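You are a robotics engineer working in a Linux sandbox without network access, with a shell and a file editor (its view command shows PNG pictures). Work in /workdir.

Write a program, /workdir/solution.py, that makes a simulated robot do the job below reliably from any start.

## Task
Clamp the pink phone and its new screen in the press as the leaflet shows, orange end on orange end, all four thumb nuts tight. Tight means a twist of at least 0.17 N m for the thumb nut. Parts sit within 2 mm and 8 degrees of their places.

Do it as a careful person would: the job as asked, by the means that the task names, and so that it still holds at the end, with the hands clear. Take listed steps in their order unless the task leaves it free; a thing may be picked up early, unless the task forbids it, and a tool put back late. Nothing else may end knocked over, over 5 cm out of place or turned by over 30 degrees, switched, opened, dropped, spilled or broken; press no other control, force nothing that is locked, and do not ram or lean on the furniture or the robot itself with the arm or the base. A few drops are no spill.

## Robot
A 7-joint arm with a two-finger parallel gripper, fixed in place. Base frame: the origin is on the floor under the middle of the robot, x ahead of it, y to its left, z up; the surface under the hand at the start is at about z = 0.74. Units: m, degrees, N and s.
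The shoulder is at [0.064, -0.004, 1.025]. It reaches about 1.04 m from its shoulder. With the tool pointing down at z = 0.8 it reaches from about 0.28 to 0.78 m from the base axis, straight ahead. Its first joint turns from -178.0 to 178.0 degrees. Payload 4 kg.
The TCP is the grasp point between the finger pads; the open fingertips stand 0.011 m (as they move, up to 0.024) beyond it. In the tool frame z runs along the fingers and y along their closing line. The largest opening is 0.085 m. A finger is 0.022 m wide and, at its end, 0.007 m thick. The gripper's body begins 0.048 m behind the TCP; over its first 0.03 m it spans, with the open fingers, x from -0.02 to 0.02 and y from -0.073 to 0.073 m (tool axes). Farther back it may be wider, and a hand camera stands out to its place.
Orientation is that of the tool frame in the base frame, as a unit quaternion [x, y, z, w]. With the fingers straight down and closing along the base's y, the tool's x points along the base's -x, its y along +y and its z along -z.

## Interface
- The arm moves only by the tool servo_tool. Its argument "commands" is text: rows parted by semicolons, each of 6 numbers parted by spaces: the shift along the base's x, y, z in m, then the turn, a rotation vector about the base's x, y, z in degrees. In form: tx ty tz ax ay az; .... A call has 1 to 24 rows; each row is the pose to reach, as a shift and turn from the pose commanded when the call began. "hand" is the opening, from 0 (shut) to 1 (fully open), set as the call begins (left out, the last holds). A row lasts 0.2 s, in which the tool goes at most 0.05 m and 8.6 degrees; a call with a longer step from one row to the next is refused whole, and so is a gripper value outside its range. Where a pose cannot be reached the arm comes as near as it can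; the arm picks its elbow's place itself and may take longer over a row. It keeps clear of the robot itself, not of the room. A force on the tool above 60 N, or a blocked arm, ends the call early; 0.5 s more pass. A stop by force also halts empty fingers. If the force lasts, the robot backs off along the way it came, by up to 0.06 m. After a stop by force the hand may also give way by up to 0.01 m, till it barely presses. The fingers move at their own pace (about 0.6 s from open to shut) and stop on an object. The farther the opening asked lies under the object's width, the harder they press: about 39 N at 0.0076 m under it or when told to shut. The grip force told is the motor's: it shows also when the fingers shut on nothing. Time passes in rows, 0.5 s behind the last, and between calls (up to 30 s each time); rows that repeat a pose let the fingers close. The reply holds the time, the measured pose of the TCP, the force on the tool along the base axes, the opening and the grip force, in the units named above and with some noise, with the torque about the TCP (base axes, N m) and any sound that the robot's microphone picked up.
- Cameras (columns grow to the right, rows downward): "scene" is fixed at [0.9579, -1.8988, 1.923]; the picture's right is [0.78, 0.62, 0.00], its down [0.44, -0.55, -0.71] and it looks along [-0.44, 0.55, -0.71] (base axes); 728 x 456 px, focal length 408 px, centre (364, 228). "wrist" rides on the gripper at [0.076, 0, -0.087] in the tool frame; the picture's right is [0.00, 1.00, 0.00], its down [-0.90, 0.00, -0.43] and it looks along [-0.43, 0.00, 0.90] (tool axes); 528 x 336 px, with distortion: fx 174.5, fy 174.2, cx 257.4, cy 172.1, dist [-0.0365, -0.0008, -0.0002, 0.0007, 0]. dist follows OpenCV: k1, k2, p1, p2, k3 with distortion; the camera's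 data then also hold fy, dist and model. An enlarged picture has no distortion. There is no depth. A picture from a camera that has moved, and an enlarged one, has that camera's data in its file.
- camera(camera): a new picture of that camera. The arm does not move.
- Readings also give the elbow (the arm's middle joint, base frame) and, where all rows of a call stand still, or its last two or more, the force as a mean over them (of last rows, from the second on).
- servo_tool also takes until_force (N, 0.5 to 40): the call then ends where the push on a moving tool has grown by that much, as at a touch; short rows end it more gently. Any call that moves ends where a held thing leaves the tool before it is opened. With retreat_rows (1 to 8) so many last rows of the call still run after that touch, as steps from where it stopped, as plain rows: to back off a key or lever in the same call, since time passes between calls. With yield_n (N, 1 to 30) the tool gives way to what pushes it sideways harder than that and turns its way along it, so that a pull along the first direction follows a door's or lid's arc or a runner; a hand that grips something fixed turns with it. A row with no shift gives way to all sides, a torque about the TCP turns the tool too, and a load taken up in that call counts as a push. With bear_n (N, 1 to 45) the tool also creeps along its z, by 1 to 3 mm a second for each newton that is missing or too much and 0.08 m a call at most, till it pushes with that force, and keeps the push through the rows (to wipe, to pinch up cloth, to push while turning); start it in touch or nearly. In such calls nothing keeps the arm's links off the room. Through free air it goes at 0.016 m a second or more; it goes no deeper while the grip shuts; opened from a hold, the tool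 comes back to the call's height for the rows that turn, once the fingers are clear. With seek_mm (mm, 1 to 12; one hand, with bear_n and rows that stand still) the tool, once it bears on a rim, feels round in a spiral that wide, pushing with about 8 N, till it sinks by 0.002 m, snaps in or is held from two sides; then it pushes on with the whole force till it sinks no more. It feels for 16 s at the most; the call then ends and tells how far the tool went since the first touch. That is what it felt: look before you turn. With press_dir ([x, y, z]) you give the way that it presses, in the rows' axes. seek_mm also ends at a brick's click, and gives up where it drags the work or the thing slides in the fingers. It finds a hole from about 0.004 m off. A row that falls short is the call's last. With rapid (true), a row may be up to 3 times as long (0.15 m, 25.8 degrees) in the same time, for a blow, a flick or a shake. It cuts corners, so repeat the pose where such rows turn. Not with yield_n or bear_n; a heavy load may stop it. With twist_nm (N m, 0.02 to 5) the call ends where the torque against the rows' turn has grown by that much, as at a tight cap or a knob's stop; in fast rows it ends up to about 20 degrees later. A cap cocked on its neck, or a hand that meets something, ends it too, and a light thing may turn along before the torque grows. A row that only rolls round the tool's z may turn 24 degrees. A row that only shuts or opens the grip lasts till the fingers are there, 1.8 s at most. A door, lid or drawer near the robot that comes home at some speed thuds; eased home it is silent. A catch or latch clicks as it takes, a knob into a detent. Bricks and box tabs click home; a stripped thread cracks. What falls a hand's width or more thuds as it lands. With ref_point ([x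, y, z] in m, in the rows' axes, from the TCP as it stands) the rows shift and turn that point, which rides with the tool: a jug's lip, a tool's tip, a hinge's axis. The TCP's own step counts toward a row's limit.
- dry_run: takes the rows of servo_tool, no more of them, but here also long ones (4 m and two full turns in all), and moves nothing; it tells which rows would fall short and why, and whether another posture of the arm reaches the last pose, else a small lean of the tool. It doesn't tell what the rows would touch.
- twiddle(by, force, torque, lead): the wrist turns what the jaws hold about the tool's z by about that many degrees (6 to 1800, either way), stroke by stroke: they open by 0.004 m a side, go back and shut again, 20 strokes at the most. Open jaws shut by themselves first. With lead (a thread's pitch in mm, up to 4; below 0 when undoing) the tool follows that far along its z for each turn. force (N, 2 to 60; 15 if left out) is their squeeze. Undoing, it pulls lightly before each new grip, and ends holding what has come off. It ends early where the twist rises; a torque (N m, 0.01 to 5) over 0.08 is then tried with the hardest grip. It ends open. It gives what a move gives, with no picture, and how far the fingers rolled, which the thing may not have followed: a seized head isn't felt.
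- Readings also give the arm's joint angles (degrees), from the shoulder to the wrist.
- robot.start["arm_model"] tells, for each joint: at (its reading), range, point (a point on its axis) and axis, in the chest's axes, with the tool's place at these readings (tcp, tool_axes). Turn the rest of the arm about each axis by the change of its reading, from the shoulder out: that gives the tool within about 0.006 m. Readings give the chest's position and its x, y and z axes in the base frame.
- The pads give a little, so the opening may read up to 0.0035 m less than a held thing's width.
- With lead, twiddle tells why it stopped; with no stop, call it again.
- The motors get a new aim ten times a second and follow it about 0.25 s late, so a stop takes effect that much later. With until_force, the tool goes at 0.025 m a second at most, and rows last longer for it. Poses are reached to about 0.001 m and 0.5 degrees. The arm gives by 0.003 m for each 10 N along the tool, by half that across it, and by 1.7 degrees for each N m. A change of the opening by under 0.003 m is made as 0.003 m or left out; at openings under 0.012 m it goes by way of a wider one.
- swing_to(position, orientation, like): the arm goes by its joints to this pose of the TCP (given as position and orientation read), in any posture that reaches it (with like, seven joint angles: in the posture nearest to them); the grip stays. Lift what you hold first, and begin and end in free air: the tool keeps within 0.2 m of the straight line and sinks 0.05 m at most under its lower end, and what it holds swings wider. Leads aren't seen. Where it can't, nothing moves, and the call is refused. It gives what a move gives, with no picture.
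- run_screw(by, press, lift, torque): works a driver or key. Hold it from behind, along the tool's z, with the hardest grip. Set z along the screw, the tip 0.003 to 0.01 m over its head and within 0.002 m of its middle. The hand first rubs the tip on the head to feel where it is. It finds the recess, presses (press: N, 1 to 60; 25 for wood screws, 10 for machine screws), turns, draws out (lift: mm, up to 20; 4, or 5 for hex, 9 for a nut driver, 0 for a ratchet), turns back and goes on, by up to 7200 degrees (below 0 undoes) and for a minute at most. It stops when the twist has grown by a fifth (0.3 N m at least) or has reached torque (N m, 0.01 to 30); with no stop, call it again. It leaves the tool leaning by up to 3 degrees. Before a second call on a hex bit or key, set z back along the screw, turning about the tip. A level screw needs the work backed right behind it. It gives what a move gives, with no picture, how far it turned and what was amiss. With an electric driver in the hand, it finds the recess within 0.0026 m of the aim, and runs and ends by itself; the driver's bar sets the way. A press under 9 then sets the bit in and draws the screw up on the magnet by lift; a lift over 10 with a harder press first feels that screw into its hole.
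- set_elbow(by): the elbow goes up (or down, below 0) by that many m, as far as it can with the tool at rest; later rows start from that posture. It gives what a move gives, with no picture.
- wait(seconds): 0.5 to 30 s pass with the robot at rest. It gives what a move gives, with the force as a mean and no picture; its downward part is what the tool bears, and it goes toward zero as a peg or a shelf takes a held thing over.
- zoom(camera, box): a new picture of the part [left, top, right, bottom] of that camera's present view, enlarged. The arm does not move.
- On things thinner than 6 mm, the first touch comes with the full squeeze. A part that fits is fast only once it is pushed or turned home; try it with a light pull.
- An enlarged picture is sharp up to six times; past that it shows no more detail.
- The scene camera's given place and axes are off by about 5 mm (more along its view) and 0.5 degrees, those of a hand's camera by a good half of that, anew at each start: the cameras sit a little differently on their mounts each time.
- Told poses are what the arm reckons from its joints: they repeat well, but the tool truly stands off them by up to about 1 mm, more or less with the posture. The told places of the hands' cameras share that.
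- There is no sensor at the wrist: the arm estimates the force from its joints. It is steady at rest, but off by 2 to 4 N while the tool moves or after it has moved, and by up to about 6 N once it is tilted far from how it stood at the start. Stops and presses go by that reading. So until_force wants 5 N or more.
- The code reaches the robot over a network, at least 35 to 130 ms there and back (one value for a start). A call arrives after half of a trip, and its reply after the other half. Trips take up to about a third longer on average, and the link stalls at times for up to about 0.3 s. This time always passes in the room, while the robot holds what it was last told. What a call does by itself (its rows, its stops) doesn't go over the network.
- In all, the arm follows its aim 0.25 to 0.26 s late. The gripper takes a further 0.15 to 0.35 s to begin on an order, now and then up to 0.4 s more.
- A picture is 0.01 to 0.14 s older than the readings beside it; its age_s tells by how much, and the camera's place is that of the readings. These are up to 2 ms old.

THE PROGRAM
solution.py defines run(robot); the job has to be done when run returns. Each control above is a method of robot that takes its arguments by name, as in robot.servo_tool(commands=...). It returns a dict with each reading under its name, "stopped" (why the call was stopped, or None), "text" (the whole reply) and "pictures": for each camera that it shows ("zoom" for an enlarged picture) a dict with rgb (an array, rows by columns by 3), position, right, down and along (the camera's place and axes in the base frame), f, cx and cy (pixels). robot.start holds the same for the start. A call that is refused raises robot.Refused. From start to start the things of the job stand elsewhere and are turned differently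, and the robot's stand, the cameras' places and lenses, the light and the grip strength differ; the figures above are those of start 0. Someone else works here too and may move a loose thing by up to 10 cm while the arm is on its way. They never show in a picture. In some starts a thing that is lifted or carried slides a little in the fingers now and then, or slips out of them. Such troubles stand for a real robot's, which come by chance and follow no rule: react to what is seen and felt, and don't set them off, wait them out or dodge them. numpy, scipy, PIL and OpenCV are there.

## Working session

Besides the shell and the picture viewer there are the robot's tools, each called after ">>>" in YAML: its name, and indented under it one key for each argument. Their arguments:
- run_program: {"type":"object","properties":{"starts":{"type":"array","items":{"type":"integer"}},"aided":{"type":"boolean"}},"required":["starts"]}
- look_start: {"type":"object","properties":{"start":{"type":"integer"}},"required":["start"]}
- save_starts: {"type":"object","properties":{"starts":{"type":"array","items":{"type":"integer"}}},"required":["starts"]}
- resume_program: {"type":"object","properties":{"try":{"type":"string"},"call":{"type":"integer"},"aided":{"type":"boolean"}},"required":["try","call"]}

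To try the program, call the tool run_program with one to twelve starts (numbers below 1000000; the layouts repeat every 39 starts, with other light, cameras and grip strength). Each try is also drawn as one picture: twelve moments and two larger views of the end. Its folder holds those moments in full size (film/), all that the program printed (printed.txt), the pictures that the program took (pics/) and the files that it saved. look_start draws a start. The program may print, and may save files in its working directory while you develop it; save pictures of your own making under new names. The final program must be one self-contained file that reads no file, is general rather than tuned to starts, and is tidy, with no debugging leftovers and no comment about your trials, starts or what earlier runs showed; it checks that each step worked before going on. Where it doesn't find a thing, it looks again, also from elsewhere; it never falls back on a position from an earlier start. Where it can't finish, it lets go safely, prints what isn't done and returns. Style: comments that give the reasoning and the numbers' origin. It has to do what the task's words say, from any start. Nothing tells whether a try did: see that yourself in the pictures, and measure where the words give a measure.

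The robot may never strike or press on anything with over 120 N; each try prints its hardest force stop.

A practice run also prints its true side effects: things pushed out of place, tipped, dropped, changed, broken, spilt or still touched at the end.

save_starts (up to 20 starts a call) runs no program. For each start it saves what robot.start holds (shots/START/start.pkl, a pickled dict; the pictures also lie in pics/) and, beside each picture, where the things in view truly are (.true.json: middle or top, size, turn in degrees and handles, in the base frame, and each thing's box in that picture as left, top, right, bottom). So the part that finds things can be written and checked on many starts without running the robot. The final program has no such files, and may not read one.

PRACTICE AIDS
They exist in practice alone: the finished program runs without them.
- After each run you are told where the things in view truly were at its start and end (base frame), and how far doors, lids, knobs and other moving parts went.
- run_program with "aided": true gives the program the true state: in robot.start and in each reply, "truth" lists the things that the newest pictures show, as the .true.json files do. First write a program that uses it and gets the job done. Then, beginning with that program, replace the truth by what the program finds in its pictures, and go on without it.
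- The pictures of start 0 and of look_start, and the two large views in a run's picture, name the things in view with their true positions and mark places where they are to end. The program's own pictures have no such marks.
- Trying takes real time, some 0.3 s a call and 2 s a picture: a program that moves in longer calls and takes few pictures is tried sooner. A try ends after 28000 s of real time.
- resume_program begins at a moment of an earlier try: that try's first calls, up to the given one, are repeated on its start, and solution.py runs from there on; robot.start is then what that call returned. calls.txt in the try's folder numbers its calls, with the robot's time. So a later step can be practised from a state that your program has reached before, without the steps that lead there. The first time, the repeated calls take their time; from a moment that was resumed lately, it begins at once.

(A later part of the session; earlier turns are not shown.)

>>> run_program:
  starts: [236,237,238,239,240,241,242,243,244,245,246,247]

```text
start 236: the program ran to its end; ended at 1223 s after 357 calls; force stops 0; side effects: none; picture: runs/060_start236/film.png
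truly, at the start (base frame, m): corner block middle [0.712, 0.204, 0.753], turned 83.0 degrees; corner block middle [0.445, 0.256, 0.752], turned 48.0 degrees; corner block middle [0.391, 0.277, 0.749], turned -117.0 degrees; corner block middle [0.532, 0.043, 0.752], turned 57.0 degrees; open pink phone middle [0.195, 0.475, 0.755], turned -43.0 degrees; new glass screen middle [0.26, 0.545, 0.753], turned -43.0 degrees; pressure plate middle [0.325, 0.614, 0.757], turned -43.0 degrees; clamp bar middle [0.621, 0.27, 0.756], turned -45.0 degrees; clamp bar middle [0.66, 0.309, 0.756], turned -45.0 degrees; spring buffer middle [0.371, 0.329, 0.745], turned -73.0 degrees; spring buffer middle [0.51, 0.135, 0.75], turned 177.0 degrees; spring buffer middle [0.554, 0.251, 0.75], turned -40.0 degrees; spring buffer middle [0.545, 0.342, 0.75], turned -105.0 degrees; thumb nut middle [0.658, 0.163, 0.752], turned -120.0 degrees; thumb nut middle [0.43, 0.204, 0.752], turned -156.0 degrees; thumb nut middle [0.6, 0.16, 0.752], turned 36.0 degrees
truly, at the end (base frame, m): corner block middle [0.366, 0.416, 0.764], turned 134.0 degrees; corner block middle [0.458, 0.324, 0.764], turned -135.0 degrees; corner block middle [0.503, 0.37, 0.764], turned -46.0 degrees; open pink phone middle [0.435, 0.393, 0.762], turned -45.0 degrees; new glass screen middle [0.435, 0.393, 0.767], turned -45.0 degrees; pressure plate middle [0.435, 0.393, 0.774], turned -45.0 degrees; clamp bar middle [0.461, 0.367, 0.783], turned -135.0 degrees; clamp bar middle [0.409, 0.418, 0.783], turned 45.0 degrees; spring buffer middle [0.427, 0.334, 0.792], turned -73.0 degrees; thumb nut middle [0.376, 0.385, 0.804], turned 4.0 degrees; thumb nut middle [0.427, 0.334, 0.804], turned -33.0 degrees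; thumb nut middle [0.443, 0.451, 0.804], turned 160.0 degrees; thumb nut middle [0.493, 0.4, 0.804], turned 28.0 degrees; screen press base middle [0.435, 0.393, 0.772], turned -45.0 degrees; clamp parts board middle [0.575, 0.224, 0.746], turned -45.0 degrees; press leaflet middle [0.628, 0.561, 0.873], turned -43.0 degrees

start 237: the program ran to its end; ended at 1229 s after 368 calls; force stops 0; side effects: none; picture: runs/060_start237/film.png
truly, at the start (base frame, m): corner block middle [0.404, 0.244, 0.753], turned 147.0 degrees; corner block middle [0.379, 0.32, 0.749], turned 32.0 degrees; corner block middle [0.307, 0.419, 0.749], turned 153.0 degrees; corner block middle [0.329, 0.343, 0.749], turned -1.0 degrees; open pink phone middle [0.215, 0.538, 0.755], turned -41.0 degrees; new glass screen middle [0.278, 0.609, 0.753], turned -41.0 degrees; pressure plate middle [0.341, 0.681, 0.757], turned -41.0 degrees; clamp bar middle [0.621, 0.341, 0.756], turned -45.0 degrees; clamp bar middle [0.66, 0.38, 0.756], turned -45.0 degrees; thumb nut middle [0.481, 0.579, 0.747], turned 75.0 degrees; thumb nut middle [0.539, 0.138, 0.752], turned 21.0 degrees; thumb nut middle [0.607, 0.181, 0.752], turned 120.0 degrees; thumb nut middle [0.596, 0.263, 0.752], turned -89.0 degrees
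truly, at the end (base frame, m): corner block middle [0.458, 0.395, 0.764], turned -135.0 degrees; corner block middle [0.503, 0.44, 0.764], turned -46.0 degrees; corner block middle [0.411, 0.532, 0.764], turned 47.0 degrees; open pink phone middle [0.435, 0.464, 0.762], turned -45.0 degrees; new glass screen middle [0.435, 0.464, 0.767], turned -45.0 degrees; pressure plate middle [0.435, 0.464, 0.774], turned -45.0 degrees; clamp bar middle [0.46, 0.439, 0.783], turned -135.0 degrees; clamp bar middle [0.41, 0.489, 0.783], turned 45.0 degrees; spring buffer middle [0.428, 0.404, 0.792], turned -61.0 degrees; thumb nut middle [0.442, 0.522, 0.804], turned -173.0 degrees; thumb nut middle [0.427, 0.405, 0.804], turned 141.0 degrees; thumb nut middle [0.376, 0.455, 0.804], turned -121.0 degrees; thumb nut middle [0.493, 0.471, 0.804], turned 30.0 degrees; screen press base middle [0.435, 0.463, 0.772], turned -45.0 degrees; clamp parts board middle [0.575, 0.295, 0.746], turned -45.0 degrees; screen parts board middle [0.278, 0.609, 0.746], turned -41.0 degrees
A step has failed: the fingers missed the buffer.
A step has failed: the buffer is not where it was.

start 238: the program ran to its end; ended at 1209 s after 362 calls; force stops 0; side effects: none; picture: runs/060_start238/film.png
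truly, at the start (base frame, m): corner block middle [0.469, 0.453, 0.754], turned -42.0 degrees; corner block middle [0.395, 0.247, 0.752], turned 24.0 degrees; corner block middle [0.329, 0.299, 0.749], turned 170.0 degrees; open pink phone middle [0.129, 0.572, 0.755], turned -45.0 degrees; new glass screen middle [0.197, 0.639, 0.753], turned -45.0 degrees; pressure plate middle [0.264, 0.706, 0.757], turned -45.0 degrees; clamp bar middle [0.55, 0.412, 0.756], turned -45.0 degrees; clamp bar middle [0.589, 0.451, 0.756], turned -45.0 degrees; thumb nut middle [0.252, 0.432, 0.747], turned -135.0 degrees; thumb nut middle [0.308, 0.388, 0.747], turned 126.0 degrees; thumb nut middle [0.468, 0.603, 0.747], turned 119.0 degrees; thumb nut middle [0.537, 0.294, 0.752], turned -60.0 degrees; board cleaner bottle middle [-0.257, 0.61, 1.034], turned 45.0 degrees; screen parts board middle [0.197, 0.639, 0.746], turned -45.0 degrees; boxed screen middle [-0.441, 0.454, 0.984], turned 46.0 degrees; boxed screen middle [-0.441, 0.454, 0.96], turned 44.0 degrees
truly, at the end (base frame, m): corner block middle [0.433, 0.511, 0.764], turned -46.0 degrees; corner block middle [0.295, 0.557, 0.764], turned 136.0 degrees; corner block middle [0.341, 0.603, 0.764], turned 45.0 degrees; corner block middle [0.388, 0.466, 0.764], turned -135.0 degrees; pressure plate middle [0.365, 0.534, 0.774], turned -45.0 degrees; clamp bar middle [0.39, 0.509, 0.783], turned 45.0 degrees; clamp bar middle [0.339, 0.56, 0.783], turned 45.0 degrees; spring buffer middle [0.356, 0.475, 0.792], turned 69.0 degrees; spring buffer middle [0.306, 0.526, 0.792], turned 61.0 degrees; thumb nut middle [0.305, 0.526, 0.804], turned -15.0 degrees; thumb nut middle [0.423, 0.542, 0.804], turned -118.0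 degrees; thumb nut middle [0.372, 0.593, 0.804], turned -149.0 degrees; thumb nut middle [0.356, 0.475, 0.804], turned 61.0 degrees; screen press base middle [0.364, 0.534, 0.772], turned -45.0 degrees; clamp parts board middle [0.504, 0.366, 0.746], turned -45.0 degrees; screen parts board middle [0.197, 0.639, 0.746], turned -45.0 degrees
A step has failed: the thumb nut has to be taken anew.

start 239: the program ran to its end; ended at 1378 s after 420 calls; force stops 0; side effects: none; picture: runs/060_start239/film.png
truly, at the start (base frame, m): corner block middle [0.391, 0.361, 0.749], turned -152.0 degrees; corner block middle [0.56, 0.256, 0.754], turned 128.0 degrees; corner block middle [0.613, 0.096, 0.754], turned -125.0 degrees; corner block middle [0.61, 0.002, 0.749], turned 105.0 degrees; open pink phone middle [0.272, 0.431, 0.755], turned -39.0 degrees; new glass screen middle [0.331, 0.505, 0.753], turned -39.0 degrees; pressure plate middle [0.39, 0.58, 0.757], turned -39.0 degrees; clamp bar middle [0.691, 0.27, 0.756], turned -45.0 degrees; clamp bar middle [0.73, 0.309, 0.756], turned -45.0 degrees; spring buffer middle [0.48, 0.147, 0.745], turned -110.0 degrees; spring buffer middle [0.61, 0.299, 0.75], turned 76.0 degrees; spring buffer middle [0.619, 0.457, 0.745], turned 59.0 degrees; spring buffer middle [0.707, 0.384, 0.748], turned 32.0 degrees; thumb nut middle [0.438, 0.274, 0.747], turned -115.0 degrees; thumb nut middle [0.546, 0.089, 0.747], turned 120.0 degrees; thumb nut middle [0.616, 0.241, 0.752], turned 23.0 degrees
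truly, at the end (base frame, m): corner block middle [0.529, 0.324, 0.764], turned -135.0 degrees; corner block middle [0.437, 0.416, 0.764], turned 136.0 degrees; corner block middle [0.482, 0.461, 0.764], turned 45.0 degrees; corner block middle [0.574, 0.369, 0.764], turned -45.0 degrees; open pink phone middle [0.506, 0.393, 0.762], turned -45.0 degrees; pressure plate middle [0.505, 0.393, 0.774], turned -45.0 degrees; clamp bar middle [0.481, 0.419, 0.783], turned -135.0 degrees; clamp bar middle [0.531, 0.367, 0.783], turned 45.0 degrees; spring buffer middle [0.447, 0.385, 0.792], turned 36.0 degrees; spring buffer middle [0.498, 0.333, 0.792], turned 32.0 degrees; thumb nut middle [0.564, 0.4, 0.804], turned -117.0 degrees; thumb nut middle [0.498, 0.334, 0.804], turned -165.0 degrees; thumb nut middle [0.447, 0.385, 0.804], turned -126.0 degrees; thumb nut middle [0.513, 0.451, 0.804], turned 137.0 degrees; screen press base middle [0.506, 0.393, 0.772], turned -45.0 degrees; clamp parts board middle [0.645, 0.224, 0.746], turned -45.0 degrees
A step has failed: the thumb nut has not come tight.
A step has failed: the thumb nut is not where it was.
A step has failed: the thumb nut has to be taken anew.
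A step has failed: the thumb nut has to be taken anew.
A step has failed: the thumb nut has to be taken anew.

start 240: the program ran to its end; ended at 1231 s after 358 calls; force stops 0; side effects: none; picture: runs/060_start240/film.png
truly, at the start (base frame, m): corner block middle [0.533, 0.466, 0.749], turned -74.0 degrees; corner block middle [0.33, 0.248, 0.749], turned -112.0 degrees; corner block middle [0.674, 0.204, 0.754], turned -128.0 degrees; open pink phone middle [0.172, 0.451, 0.755], turned -44.0 degrees; new glass screen middle [0.238, 0.52, 0.753], turned -44.0 degrees; pressure plate middle [0.304, 0.588, 0.757], turned -44.0 degrees; clamp bar middle [0.621, 0.27, 0.756], turned -45.0 degrees; clamp bar middle [0.66, 0.309, 0.756], turned -45.0 degrees; spring buffer middle [0.483, 0.147, 0.75], turned 8.0 degrees; spring buffer middle [0.295, 0.381, 0.745], turned 113.0 degrees; spring buffer middle [0.562, 0.333, 0.75], turned 104.0 degrees; thumb nut middle [0.349, 0.31, 0.747], turned 70.0 degrees; thumb nut middle [0.462, 0.538, 0.747], turned 71.0 degrees; thumb nut middle [0.522, 0.051, 0.747], turned 159.0 degrees; thumb nut middle [0.295, 0.282, 0.747], turned 119.0 degrees; small battery middle [0.636, 0.021, 0.756], turned -45.0 degrees
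truly, at the end (base frame, m): corner block middle [0.503, 0.369, 0.764], turned -45.0 degrees; corner block middle [0.366, 0.415, 0.764], turned 135.0 degrees; corner block middle [0.412, 0.461, 0.764], turned 47.0 degrees; corner block middle [0.458, 0.324, 0.764], turned -136.0 degrees; new glass screen middle [0.435, 0.392, 0.767], turned -45.0 degrees; pressure plate middle [0.435, 0.392, 0.774], turned -45.0 degrees; clamp bar middle [0.461, 0.367, 0.783], turned 45.0 degrees; clamp bar middle [0.409, 0.418, 0.783], turned 45.0 degrees; spring buffer middle [0.427, 0.334, 0.792], turned 118.0 degrees; thumb nut middle [0.376, 0.385, 0.804], turned -166.0 degrees; thumb nut middle [0.443, 0.451, 0.804], turned -174.0 degrees; thumb nut middle [0.427, 0.334, 0.804], turned -169.0 degrees; thumb nut middle [0.493, 0.4, 0.804], turned -121.0 degrees; screen press base middle [0.435, 0.392, 0.772], turned -45.0 degrees; clamp parts board middle [0.575, 0.224, 0.746], turned -45.0 degrees; press leaflet middle [0.614, 0.572, 0.873], turned -45.0 degrees

start 241: the program ran to its end; ended at 1238 s after 361 calls; force stops 0; side effects: none; picture: runs/060_start241/film.png
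truly, at the start (base frame, m): corner block middle [0.38, 0.305, 0.749], turned 41.0 degrees; corner block middle [0.57, 0.167, 0.754], turned 139.0 degrees; corner block middle [0.571, 0.259, 0.754], turned 115.0 degrees; corner block middle [0.296, 0.344, 0.749], turned -15.0 degrees; open pink phone middle [0.169, 0.491, 0.755], turned -38.0 degrees; new glass screen middle [0.227, 0.566, 0.753], turned -38.0 degrees; pressure plate middle [0.286, 0.641, 0.757], turned -38.0 degrees; clamp bar middle [0.585, 0.306, 0.756], turned -45.0 degrees; clamp bar middle [0.624, 0.345, 0.756], turned -45.0 degrees; spring buffer middle [0.388, 0.174, 0.745], turned 56.0 degrees; spring buffer middle [0.449, 0.514, 0.745], turned 178.0 degrees; thumb nut middle [0.527, 0.438, 0.747], turned -148.0 degrees; thumb nut middle [0.47, 0.305, 0.752], turned 77.0 degrees; thumb nut middle [0.283, 0.403, 0.747], turned 89.0 degrees; thumb nut middle [0.454, 0.201, 0.752], turned 158.0 degrees; screen press base middle [0.399, 0.428, 0.772], turned -45.0 degrees
truly, at the end (base frame, m): corner block middle [0.376, 0.497, 0.764], turned 45.0 degrees; corner block middle [0.331, 0.452, 0.764], turned 136.0 degrees; corner block middle [0.423, 0.36, 0.764], turned -135.0 degrees; corner block middle [0.468, 0.405, 0.764], turned -47.0 degrees; open pink phone middle [0.4, 0.428, 0.762], turned -45.0 degrees; pressure plate middle [0.399, 0.428, 0.774], turned -45.0 degrees; clamp bar middle [0.425, 0.403, 0.783], turned -135.0 degrees; clamp bar middle [0.374, 0.453, 0.783], turned 45.0 degrees; spring buffer middle [0.341, 0.42, 0.792], turned -113.0 degrees; spring buffer middle [0.391, 0.37, 0.792], turned -1.0 degrees; thumb nut middle [0.391, 0.369, 0.804], turned -33.0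 degrees; thumb nut middle [0.407, 0.487, 0.804], turned -164.0 degrees; thumb nut middle [0.341, 0.42, 0.804], turned -152.0 degrees; thumb nut middle [0.458, 0.436, 0.804], turned -89.0 degrees; screen press base middle [0.399, 0.428, 0.772], turned -45.0 degrees; clamp parts board middle [0.54, 0.26, 0.746], turned -45.0 degrees
A step has failed: the corner block is not where it was.

start 242: the program ran to its end; ended at 1326 s after 390 calls; force stops 0; side effects: none; picture: runs/060_start242/film.png
truly, at the start (base frame, m): corner block middle [0.605, 0.339, 0.753], turned 46.0 degrees; corner block middle [0.784, 0.486, 0.749], turned -70.0 degrees; corner block middle [0.422, 0.207, 0.749], turned 128.0 degrees; corner block middle [0.479, 0.287, 0.749], turned -103.0 degrees; open pink phone middle [0.253, 0.465, 0.755], turned -49.0 degrees; new glass screen middle [0.325, 0.527, 0.753], turned -49.0 degrees; pressure plate middle [0.397, 0.589, 0.757], turned -49.0 degrees; clamp bar middle [0.691, 0.27, 0.756], turned -45.0 degrees; clamp bar middle [0.73, 0.309, 0.756], turned -45.0 degrees; spring buffer middle [0.357, 0.389, 0.745], turned -126.0 degrees; spring buffer middle [0.501, 0.187, 0.75], turned 107.0 degrees; thumb nut middle [0.659, 0.395, 0.75], turned -127.0 degrees; thumb nut middle [0.594, 0.031, 0.747], turned -9.0 degrees; thumb nut middle [0.539, 0.07, 0.747], turned -10.0 degrees; small battery middle [0.707, 0.021, 0.756], turned -45.0 degrees; rumble motor middle [0.757, -0.028, 0.749], turned -45.0 degrees
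truly, at the end (base frame, m): corner block middle [0.529, 0.324, 0.764], turned -135.0 degrees; corner block middle [0.437, 0.415, 0.764], turned 135.0 degrees; corner block middle [0.574, 0.369, 0.764], turned -47.0 degrees; open pink phone middle [0.506, 0.393, 0.762], turned -45.0 degrees; new glass screen middle [0.506, 0.393, 0.767], turned -45.0 degrees; pressure plate middle [0.505, 0.392, 0.774], turned -45.0 degrees; clamp bar middle [0.531, 0.367, 0.783], turned 45.0 degrees; clamp bar middle [0.48, 0.417, 0.783], turned -135.0 degrees; spring buffer middle [0.497, 0.333, 0.792], turned 28.0 degrees; spring buffer middle [0.513, 0.45, 0.792], turned 112.0 degrees; thumb nut middle [0.513, 0.451, 0.804], turned 2.0 degrees; thumb nut middle [0.564, 0.4, 0.804], turned 108.0 degrees; thumb nut middle [0.447, 0.384, 0.804], turned 98.0 degrees; thumb nut middle [0.498, 0.333, 0.804], turned 58.0 degrees; screen press base middle [0.505, 0.392, 0.772], turned -45.0 degrees; clamp parts board middle [0.646, 0.224, 0.746], turned -45.0 degrees
A step has failed: the corner block could not be gripped where it lay.

start 243: the program ran to its end; ended at 1240 s after 367 calls; force stops 0; side effects: none; picture: runs/060_start243/film.png
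truly, at the start (base frame, m): corner block middle [0.295, 0.337, 0.749], turned 122.0 degrees; corner block middle [0.69, 0.249, 0.752], turned 106.0 degrees; corner block middle [0.398, 0.347, 0.749], turned 77.0 degrees; corner block middle [0.576, 0.247, 0.754], turned 179.0 degrees; open pink phone middle [0.197, 0.53, 0.755], turned -49.0 degrees; new glass screen middle [0.269, 0.592, 0.753], turned -49.0 degrees; pressure plate middle [0.341, 0.655, 0.757], turned -49.0 degrees; clamp bar middle [0.621, 0.341, 0.756], turned -45.0 degrees; clamp bar middle [0.66, 0.38, 0.756], turned -45.0 degrees; spring buffer middle [0.298, 0.438, 0.745], turned 120.0 degrees; thumb nut middle [0.527, 0.289, 0.752], turned 96.0 degrees; thumb nut middle [0.529, 0.086, 0.747], turned 176.0 degrees; thumb nut middle [0.582, 0.46, 0.75], turned 61.0 degrees; thumb nut middle [0.407, 0.286, 0.749], turned -101.0 degrees; screen press base middle [0.435, 0.463, 0.772], turned -45.0 degrees; screen parts board middle [0.269, 0.592, 0.746], turned -49.0 degrees
truly, at the end (base frame, m): corner block middle [0.503, 0.44, 0.764], turned -47.0 degrees; corner block middle [0.366, 0.486, 0.764], turned 135.0 degrees; corner block middle [0.458, 0.394, 0.764], turned -134.0 degrees; open pink phone middle [0.435, 0.464, 0.762], turned -45.0 degrees; new glass screen middle [0.435, 0.463, 0.767], turned -45.0 degrees; pressure plate middle [0.435, 0.463, 0.774], turned -45.0 degrees; clamp bar middle [0.41, 0.489, 0.783], turned 45.0 degrees; clamp bar middle [0.46, 0.439, 0.783], turned -135.0 degrees; spring buffer middle [0.427, 0.405, 0.792], turned 121.0 degrees; thumb nut middle [0.376, 0.455, 0.804], turned -154.0 degrees; thumb nut middle [0.493, 0.471, 0.804], turned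 -75.0 degrees; thumb nut middle [0.443, 0.522, 0.804], turned -99.0 degrees; thumb nut middle [0.427, 0.404, 0.804], turned 13.0 degrees; screen press base middle [0.435, 0.463, 0.772], turned -45.0 degrees; clamp parts board middle [0.575, 0.295, 0.746], turned -45.0 degrees; screen parts board middle [0.269, 0.592, 0.746], turned -49.0 degrees
A step has failed: the thumb nut has to be taken anew.

start 244: the program ran to its end; ended at 1244 s after 367 calls; force stops 0; side effects: none; picture: runs/060_start244/film.png
truly, at the start (base frame, m): corner block middle [0.287, 0.405, 0.749], turned -176.0 degrees; corner block middle [0.305, 0.107, 0.752], turned -38.0 degrees; corner block middle [0.33, 0.194, 0.749], turned 13.0 degrees; corner block middle [0.718, 0.016, 0.749], turned 116.0 degrees; open pink phone middle [0.379, 0.477, 0.755], turned -83.0 degrees; new glass screen middle [0.473, 0.488, 0.753], turned -83.0 degrees; pressure plate middle [0.567, 0.499, 0.757], turned -83.0 degrees; clamp bar middle [0.53, 0.052, 0.756], turned -90.0 degrees; clamp bar middle [0.585, 0.052, 0.756], turned -90.0 degrees; spring buffer middle [0.322, 0.316, 0.745], turned 3.0 degrees; spring buffer middle [0.278, -0.094, 0.745], turned -75.0 degrees; thumb nut middle [0.376, 0.322, 0.747], turned 42.0 degrees; thumb nut middle [0.379, 0.119, 0.752], turned 20.0 degrees; thumb nut middle [0.503, -0.041, 0.752], turned -117.0 degrees; thumb nut middle [0.386, 0.198, 0.747], turned -34.0 degrees; board cleaner bottle middle [0.1, 0.763, 1.034], turned 0.0 degrees
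truly, at the end (base frame, m): corner block middle [0.517, 0.205, 0.764], turned -92.0 degrees; corner block middle [0.517, 0.335, 0.764], turned -1.0 degrees; corner block middle [0.453, 0.205, 0.764], turned -179.0 degrees; corner block middle [0.453, 0.335, 0.764], turned 92.0 degrees; pressure plate middle [0.485, 0.27, 0.774], turned -90.0 degrees; clamp bar middle [0.485, 0.234, 0.783], turned -180.0 degrees; clamp bar middle [0.486, 0.306, 0.783], turned 180.0 degrees; spring buffer middle [0.438, 0.233, 0.792], turned -79.0 degrees; thumb nut middle [0.438, 0.306, 0.804], turned 154.0 degrees; thumb nut middle [0.532, 0.306, 0.804], turned 139.0 degrees; thumb nut middle [0.438, 0.234, 0.804], turned 9.0 degrees; thumb nut middle [0.532, 0.234, 0.804], turned 78.0 degrees; screen press base middle [0.485, 0.27, 0.772], turned -90.0 degrees; clamp parts board middle [0.465, 0.052, 0.746], turned -90.0 degrees; press leaflet middle [0.743, 0.27, 0.873], turned -89.0 degrees; screen parts board middle [0.473, 0.488, 0.746], turned -83.0 degrees
A step has failed: the corner block is not where it was.

start 245: the program ran to its end; ended at 1272 s after 377 calls; force stops 0; side effects: none; picture: runs/060_start245/film.png
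truly, at the start (base frame, m): corner block middle [0.544, 0.364, 0.749], turned 122.0 degrees; corner block middle [0.553, 0.11, 0.754], turned 96.0 degrees; corner block middle [0.577, 0.322, 0.752], turned -151.0 degrees; corner block middle [0.39, 0.223, 0.749], turned 20.0 degrees; open pink phone middle [0.205, 0.397, 0.755], turned -46.0 degrees; new glass screen middle [0.273, 0.463, 0.753], turned -46.0 degrees; pressure plate middle [0.34, 0.53, 0.757], turned -46.0 degrees; clamp bar middle [0.621, 0.199, 0.756], turned -45.0 degrees; clamp bar middle [0.66, 0.238, 0.756], turned -45.0 degrees; spring buffer middle [0.531, 0.062, 0.75], turned 177.0 degrees; spring buffer middle [0.344, 0.197, 0.745], turned -31.0 degrees; spring buffer middle [0.453, 0.01, 0.745], turned -81.0 degrees; spring buffer middle [0.548, 0.283, 0.748], turned -45.0 degrees; thumb nut middle [0.374, 0.157, 0.747], turned 114.0 degrees; thumb nut middle [0.743, 0.243, 0.747], turned 116.0 degrees; thumb nut middle [0.535, -0.046, 0.747], turned 58.0 degrees
truly, at the end (base frame, m): corner block middle [0.459, 0.253, 0.764], turned -135.0 degrees; corner block middle [0.412, 0.39, 0.764], turned 46.0 degrees; corner block middle [0.504, 0.298, 0.764], turned -46.0 degrees; open pink phone middle [0.436, 0.322, 0.762], turned -45.0 degrees; new glass screen middle [0.435, 0.322, 0.767], turned -45.0 degrees; pressure plate middle [0.436, 0.322, 0.774], turned -45.0 degrees; clamp bar middle [0.409, 0.347, 0.783], turned -136.0 degrees; clamp bar middle [0.461, 0.296, 0.783], turned 45.0 degrees; spring buffer middle [0.428, 0.263, 0.792], turned -52.0 degrees; thumb nut middle [0.376, 0.314, 0.804], turned -129.0 degrees; thumb nut middle [0.443, 0.38, 0.804], turned -151.0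 degrees; thumb nut middle [0.494, 0.329, 0.804], turned 170.0 degrees; thumb nut middle [0.427, 0.263, 0.804], turned 48.0 degrees; screen press base middle [0.435, 0.322, 0.772], turned -45.0 degrees; clamp parts board middle [0.575, 0.153, 0.746], turned -45.0 degrees; press leaflet middle [0.614, 0.501, 0.873], turned -45.0 degrees
A step has failed: the thumb nut has to be taken anew.
A step has failed: the thumb nut has to be taken anew.

start 246: the program ran to its end; ended at 1191 s after 353 calls; force stops 0; side effects: none; picture: runs/060_start246/film.png
truly, at the start (base frame, m): corner block middle [0.355, 0.371, 0.749], turned -91.0 degrees; corner block middle [0.376, 0.295, 0.749], turned -137.0 degrees; corner block middle [0.488, 0.205, 0.754], turned -166.0 degrees; corner block middle [0.532, 0.086, 0.749], turned -144.0 degrees; open pink phone middle [0.259, 0.446, 0.755], turned -42.0 degrees; new glass screen middle [0.323, 0.516, 0.753], turned -42.0 degrees; pressure plate middle [0.386, 0.587, 0.757], turned -42.0 degrees; clamp bar middle [0.692, 0.27, 0.756], turned -45.0 degrees; clamp bar middle [0.73, 0.309, 0.756], turned -45.0 degrees; spring buffer middle [0.451, 0.299, 0.745], turned -8.0 degrees; spring buffer middle [0.565, 0.233, 0.75], turned -26.0 degrees; spring buffer middle [0.589, 0.048, 0.745], turned -92.0 degrees; thumb nut middle [0.397, 0.238, 0.747], turned -139.0 degrees; thumb nut middle [0.588, 0.447, 0.747], turned -179.0 degrees; thumb nut middle [0.605, 0.291, 0.752], turned 34.0 degrees; thumb nut middle [0.735, 0.188, 0.752], turned 10.0 degrees
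truly, at the end (base frame, m): corner block middle [0.574, 0.369, 0.764], turned -45.0 degrees; corner block middle [0.529, 0.324, 0.764], turned -136.0 degrees; corner block middle [0.437, 0.416, 0.764], turned 135.0 degrees; corner block middle [0.483, 0.461, 0.764], turned 46.0 degrees; open pink phone middle [0.506, 0.393, 0.762], turned -45.0 degrees; new glass screen middle [0.506, 0.392, 0.767], turned -45.0 degrees; pressure plate middle [0.506, 0.392, 0.774], turned -45.0 degrees; clamp bar middle [0.531, 0.368, 0.783], turned 45.0 degrees; clamp bar middle [0.481, 0.418, 0.783], turned 45.0 degrees; spring buffer middle [0.447, 0.385, 0.792], turned -8.0 degrees; spring buffer middle [0.497, 0.334, 0.792], turned -170.0 degrees; thumb nut middle [0.447, 0.385, 0.804], turned -24.0 degrees; thumb nut middle [0.564, 0.4, 0.804], turned -65.0 degrees; thumb nut middle [0.514, 0.451, 0.804], turned 146.0 degrees; thumb nut middle [0.498, 0.334, 0.804], turned 125.0 degrees; screen press base middle [0.506, 0.392, 0.772], turned -45.0 degrees

start 247: the program ran to its end; ended at 1217 s after 357 calls; force stops 0; side effects: none; picture: runs/060_start247/film.png
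truly, at the start (base frame, m): corner block middle [0.639, 0.134, 0.753], turned -69.0 degrees; corner block middle [0.428, 0.301, 0.749], turned 44.0 degrees; corner block middle [0.622, 0.272, 0.754], turned -83.0 degrees; corner block middle [0.312, 0.354, 0.749], turned 55.0 degrees; open pink phone middle [0.204, 0.491, 0.755], turned -48.0 degrees; new glass screen middle [0.275, 0.554, 0.753], turned -48.0 degrees; pressure plate middle [0.345, 0.618, 0.757], turned -48.0 degrees; clamp bar middle [0.647, 0.303, 0.756], turned -44.0 degrees; clamp bar middle [0.686, 0.342, 0.756], turned -44.0 degrees; spring buffer middle [0.386, 0.358, 0.745], turned -27.0 degrees; thumb nut middle [0.56, 0.512, 0.747], turned -178.0 degrees; thumb nut middle [0.659, 0.222, 0.752], turned -54.0 degrees; thumb nut middle [0.575, 0.176, 0.752], turned 69.0 degrees; thumb nut middle [0.724, 0.249, 0.752], turned -105.0 degrees; screen parts board middle [0.275, 0.554, 0.746], turned -48.0 degrees; screen press base middle [0.47, 0.428, 0.772], turned -45.0 degrees
truly, at the end (base frame, m): corner block middle [0.539, 0.405, 0.764], turned -47.0 degrees; corner block middle [0.447, 0.497, 0.764], turned 47.0 degrees; corner block middle [0.401, 0.451, 0.764], turned 135.0 degrees; corner block middle [0.493, 0.36, 0.764], turned -134.0 degrees; pressure plate middle [0.47, 0.428, 0.774], turned -45.0 degrees; clamp bar middle [0.496, 0.403, 0.783], turned 45.0 degrees; clamp bar middle [0.445, 0.454, 0.783], turned 45.0 degrees; spring buffer middle [0.462, 0.369, 0.792], turned 143.0 degrees; spring buffer middle [0.412, 0.421, 0.792], turned -20.0 degrees; thumb nut middle [0.529, 0.436, 0.804], turned -61.0 degrees; thumb nut middle [0.462, 0.369, 0.804], turned 59.0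 degrees; thumb nut middle [0.411, 0.42, 0.804], turned -177.0 degrees; thumb nut middle [0.478, 0.487, 0.804], turned 1.0 degrees; screen press base middle [0.47, 0.428, 0.772], turned -45.0 degrees; clamp parts board middle [0.602, 0.257, 0.746], turned -44.0 degrees; press leaflet middle [0.655, 0.616, 0.873], turned -45.0 degrees
```

```bash
cd /workdir && cmp solution.py out/final_c.py && echo same && cat tools/vfy.py && python3 tools/vfy.py 060; ls runs | tail -15
```

```text
same
"""vfy.py RUN: out/v1.png = phone and screen as seated; out/v2.png = each stud just before its nut goes on"""
import sys,glob,json,numpy as np
from PIL import Image,ImageDraw
ds=sorted(glob.glob(f'/workdir/runs/{sys.argv[1]}_start*'))
A=Image.new('RGB',(264*6,168*((len(ds)+2)//3))); B=Image.new('RGB',(200*8,150*((len(ds)+1)//2)))
for i,d in enumerate(ds):
    C=[(int(l.split()[0]),l.split()[-1]) for l in open(d+'/calls.txt')]; N=dict(C)
    z=[k for k,n in C if n=='zoom']; M=dict(zip(z,sorted(glob.glob(d+'/pics/*_zoom.png'),key=lambda p:int(p.split('/')[-1].split('_')[0]))))
    def ray(k,h):
        j=json.load(open(M[k][:-3]+'json')); v=np.array(j['along'])+(264-j['cx'])/j['f']*np.array(j['right'])+(168-j['cy'])/j['f']*np.array(j['down']); p=np.array(j['position']); return (p+v*(h-p[2])/v[2])[:2]
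    c=ray(z[4],.754)
    S=[k for k in z[14:] if N.get(k-1)!='zoom' and N.get(k+1)!='zoom' and np.linalg.norm(ray(k,.765)-c)<.022]
    for m,k in enumerate(S[:2]):
        im=Image.open(M[k]).convert('RGB').resize((264,168)); ImageDraw.Draw(im).text((3,3),f"{d[-3:]}:{k}",fill='yellow'); A.paste(im,(264*(2*(i%3)+m),168*(i//3)))
    T=[k for k,n in C if n=='twiddle' and 'twiddle' not in (N.get(k-1),N.get(k-2))]
    for m,k in enumerate(T[:4]):
        k=[q for q in z if q<k][-2]
        im=Image.open(M[k]).convert('RGB').crop((130,0,398,200)).resize((200,150)); ImageDraw.Draw(im).text((3,3),f"{d[-3:]}:{k}",fill='cyan'); B.paste(im,(200*(4*(i%2)+m),150*(i//2)))
    print(d[-3:],len(T),end=' | ')
A.save('/workdir/out/v1.png'); B.save('/workdir/out/v2.png')
236 4 | 237 4 | 238 4 | 239 5 | 240 4 | 241 4 | 242 4 | 243 4 | 244 4 | 245 4 | 246 4 | 247 4 | 059_start233
059_start234
059_start235
060_start236
060_start237
060_start238
060_start239
060_start240
060_start241
060_start242
060_start243
060_start244
060_start245
060_start246
060_start247
```

```bash
cd /workdir && cat runs/060_start239/printed.txt; wc -l runs/060_start239/calls.txt; cat tools/pp.py
```

```text
A step has failed: the thumb nut has not come tight.
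A step has failed: the thumb nut is not where it was.
A step has failed: the thumb nut has to be taken anew.
A step has failed: the thumb nut has to be taken anew.
A step has failed: the thumb nut has to be taken anew.
420 runs/060_start239/calls.txt
"""pp.py RUN_startN CALL...: the saved zoom pictures of these calls -> out/a.png"""
import sys,glob
from PIL import Image,ImageDraw
d='/workdir/runs/'+sys.argv[1]; ks=sys.argv[2:]
calls=[int(l.split()[0]) for l in open(d+'/calls.txt') if l.split()[-1]=='zoom']
pics=sorted(glob.glob(d+'/pics/*_zoom.png'),key=lambda p:int(p.split('/')[-1].split('_')[0]))
M=dict(zip(calls,pics))
W,H=500,318; n=min(3,len(ks)); S=Image.new('RGB',(W*n,H*((len(ks)+n-1)//n)))
for i,k in enumerate(ks):
    k=max(c for c in calls if c<=int(k))
    im=Image.open(M[k]).convert('RGB').resize((W,H)); ImageDraw.Draw(im).text((4,4),str(k),fill='yellow'); S.paste(im,(i%n*W,i//n*H))
S.save('/workdir/out/a.png')
```

View /workdir/out/v1.png

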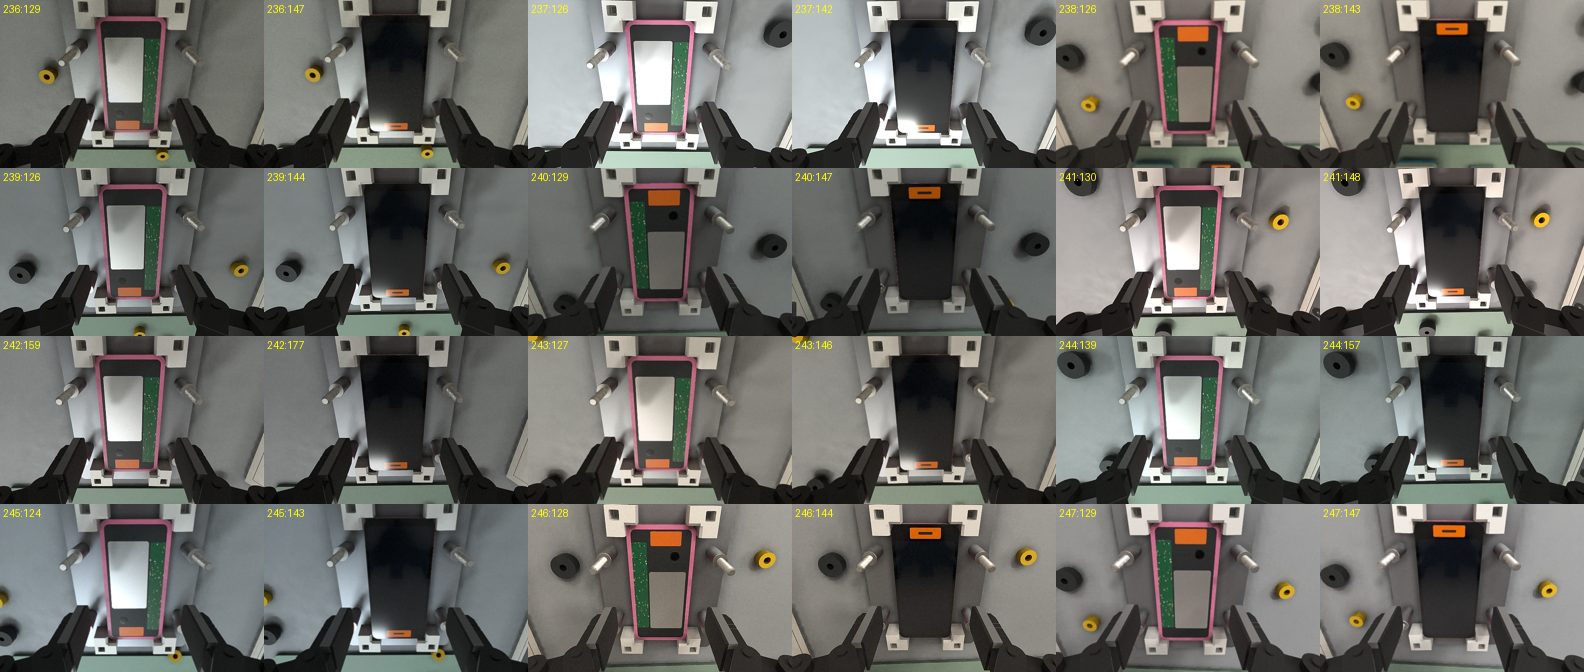

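View /workdir/out/v2.png

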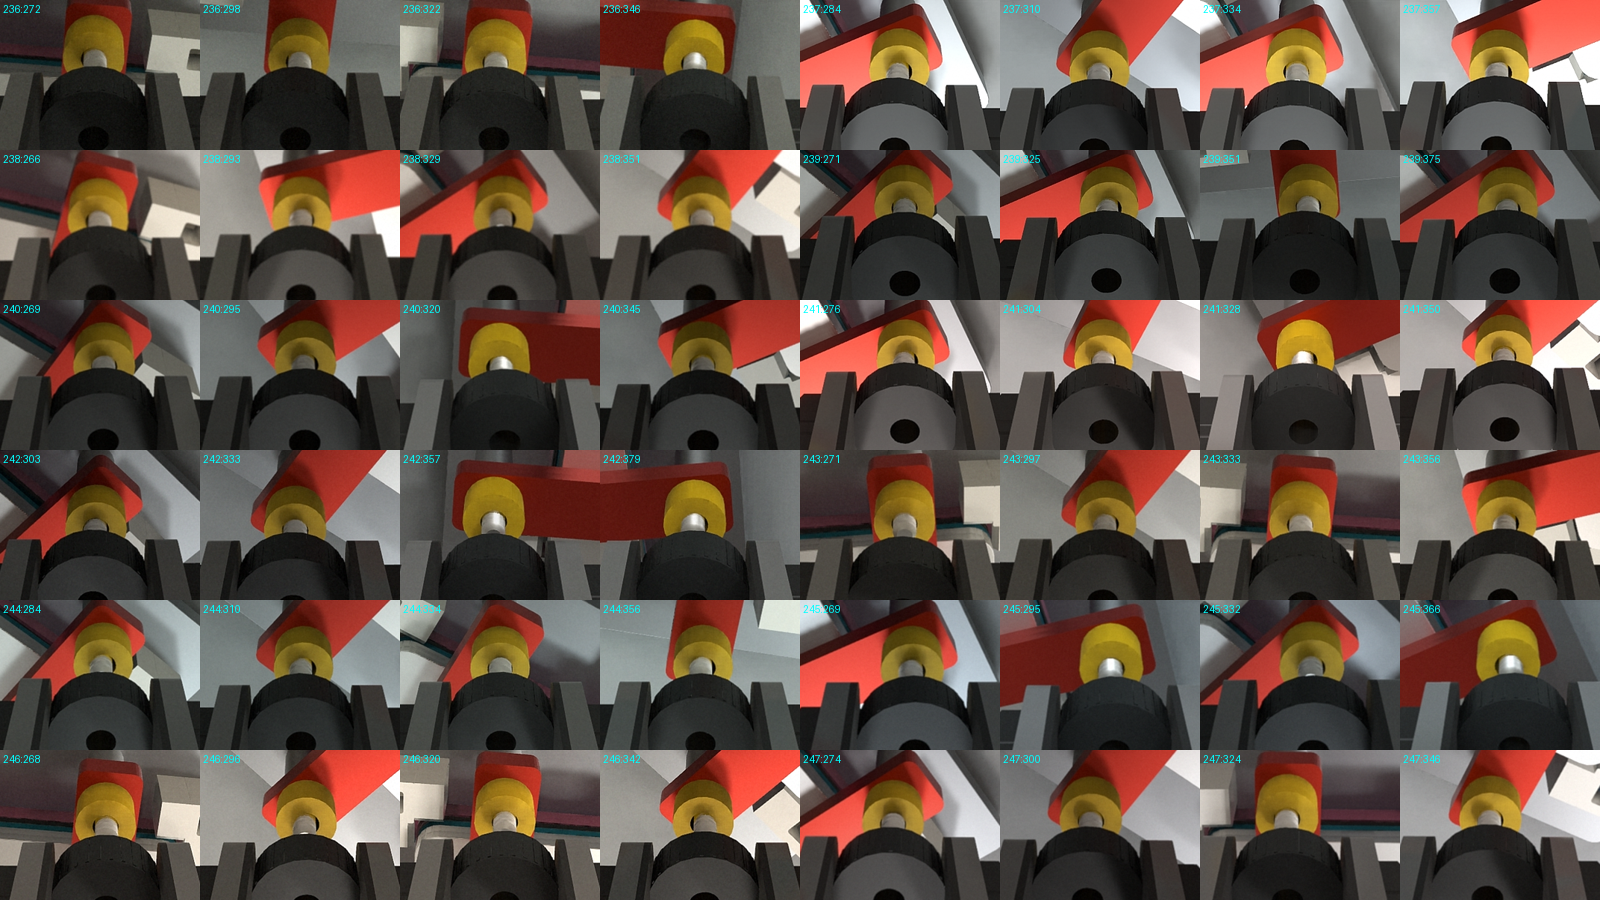

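```bash
cd /workdir && awk '$1>=225' runs/060_start239/calls.txt | awk '{printf "%s:%s(%s) ", $1,$NF,$2}' ; echo; head -3 runs/060_start239/calls.txt; ls runs/060_start239 runs/060_start239/film
```

```text
225:servo_tool(386.4) 226:zoom(386.6) 227:servo_tool(387.7) 228:servo_tool(390.5) 229:zoom(390.6) 230:servo_tool(392.4) 231:zoom(392.6) 232:servo_tool(394.3) 233:servo_tool(398.2) 234:servo_tool(399.4) 235:servo_tool(401.9) 236:zoom(402.0) 237:zoom(402.2) 238:servo_tool(403.4) 239:servo_tool(408.9) 240:servo_tool(410.5) 241:servo_tool(411.7) 242:servo_tool(412.8) 243:zoom(412.9) 244:servo_tool(414.0) 245:servo_tool(415.6) 246:zoom(415.8) 247:servo_tool(417.9) 248:zoom(418.0) 249:servo_tool(420.0) 250:servo_tool(423.9) 251:servo_tool(425.3) 252:servo_tool(428.3) 253:zoom(428.4) 254:zoom(428.8) 255:servo_tool(429.9) 256:servo_tool(435.7) 257:servo_tool(437.2) 258:servo_tool(438.8) 259:servo_tool(440.1) 260:servo_tool(441.1) 261:zoom(441.2) 262:servo_tool(442.3) 263:servo_tool(444.3) 264:zoom(444.5) 265:servo_tool(447.4) 266:zoom(447.5) 267:servo_tool(449.4) 268:servo_tool(453.5) 269:servo_tool(454.7) 270:servo_tool(457.0) 271:zoom(457.1) 272:zoom(457.4) 273:servo_tool(458.6) 274:servo_tool(461.0) 275:twiddle(484.3) 276:servo_tool(485.6) 277:servo_tool(488.0) 278:zoom(488.1) 279:servo_tool(491.8) 280:zoom(491.9) 281:servo_tool(496.6) 282:servo_tool(498.2) 283:zoom(498.3) 284:servo_tool(500.0) 285:servo_tool(502.5) 286:zoom(502.6) 287:servo_tool(504.5) 288:servo_tool(506.1) 289:zoom(506.2) 290:servo_tool(512.0) 291:zoom(512.1) 292:servo_tool(515.6) 293:servo_tool(519.7) 294:servo_tool(520.9) 295:servo_tool(525.9) 296:servo_tool(529.7) 297:set_elbow(531.1) 298:servo_tool(535.9) 299:servo_tool(537.1) 300:servo_tool(538.2) 301:servo_tool(539.2) 302:servo_tool(542.1) 303:zoom(542.2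) 304:servo_tool(547.4) 305:servo_tool(549.8) 306:set_elbow(552.6) 307:zoom(552.7) 308:servo_tool(555.6) 309:servo_tool(559.6) 310:servo_tool(561.1) 311:servo_tool(565.5) 312:set_elbow(567.9) 313:servo_tool(572.7) 314:servo_tool(573.7) 315:servo_tool(574.7) 316:servo_tool(575.8) 317:servo_tool(578.4) 318:zoom(578.6) 319:servo_tool(580.7) 320:zoom(580.9) 321:servo_tool(584.1) 322:servo_tool(588.2) 323:servo_tool(589.4) 324:servo_tool(591.9) 325:zoom(592.0) 326:zoom(592.3) 327:servo_tool(593.4) 328:servo_tool(597.3) 329:twiddle(658.8) 330:servo_tool(659.9) 331:twiddle(730.2) 332:servo_tool(731.3) 333:twiddle(758.3) 334:servo_tool(759.5) 335:zoom(759.6) 336:servo_tool(761.5) 337:zoom(761.7) 338:servo_tool(763.2) 339:zoom(763.3) 340:servo_tool(764.8) 341:zoom(764.9) 342:servo_tool(766.0) 343:servo_tool(768.5) 344:zoom(768.6) 345:servo_tool(773.1) 346:zoom(773.2) 347:servo_tool(775.1) 348:servo_tool(779.2) 349:servo_tool(780.6) 350:servo_tool(783.3) 351:zoom(783.4) 352:zoom(783.7) 353:servo_tool(784.9) 354:servo_tool(788.1) 355:twiddle(849.6) 356:servo_tool(850.6) 357:twiddle(921.0) 358:servo_tool(922.0) 359:twiddle(958.6) 360:servo_tool(959.8) 361:zoom(959.9) 362:servo_tool(961.4) 363:zoom(961.5) 364:servo_tool(963.1) 365:zoom(963.2) 366:servo_tool(964.3) 367:servo_tool(966.4) 368:zoom(966.5) 369:servo_tool(969.6) 370:zoom(969.7) 371:servo_tool(971.5) 372:servo_tool(975.5) 373:servo_tool(977.0) 374:servo_tool(980.0) 375:zoom(980.2) 376:zoom(980.5) 377:servo_tool(981.6) 378:servo_tool(984.9) 379:twiddle(1046.8) 380:servo_tool(1047.8) 381:twiddle(1118.4) 382:servo_tool(1119.4) 383:twiddle(1155.9) 384:servo_tool(1157.1) 385:zoom(1157.2) 386:servo_tool(1159.2) 387:zoom(1159.3) 388:servo_tool(1160.4) 389:servo_tool(1163.0) 390:zoom(1163.2) 391:servo_tool(1165.2) 392:zoom(1165.3)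 393:servo_tool(1167.4) 394:servo_tool(1171.5) 395:servo_tool(1172.9) 396:servo_tool(1175.2) 397:servo_tool(1180.2) 398:servo_tool(1181.5) 399:servo_tool(1182.5) 400:servo_tool(1183.5) 401:servo_tool(1185.2) 402:zoom(1185.3) 403:servo_tool(1188.8) 404:zoom(1188.9) 405:servo_tool(1191.4) 406:servo_tool(1195.5) 407:servo_tool(1196.7) 408:servo_tool(1199.0) 409:zoom(1199.1) 410:zoom(1199.4) 411:servo_tool(1200.5) 412:servo_tool(1203.9) 413:twiddle(1265.5) 414:servo_tool(1266.5) 415:twiddle(1325.8) 416:servo_tool(1326.8) 417:twiddle(1374.9) 418:servo_tool(1376.1) 419:zoom(1376.2) 420:servo_tool(1377.5) 
1 8.3 s swing_to
2 9.3 s servo_tool
3 9.4 s zoom
runs/060_start239:
calls.txt
film
film.png
pics
printed.txt
solution.py

runs/060_start239/film:
00_0s.png
01_42s.png
02_68s.png
03_132s.png
04_191s.png
05_238s.png
06_339s.png
07_420s.png
08_659s.png
09_1047s.png
10_1180s.png
11_1378s.png
```

```bash
cd /workdir && python3 tools/pp.py 060_start239 271 272 278 280 283 286 289 291 303 409 410 419
```

```text
(no output)
```

View /workdir/out/a.png

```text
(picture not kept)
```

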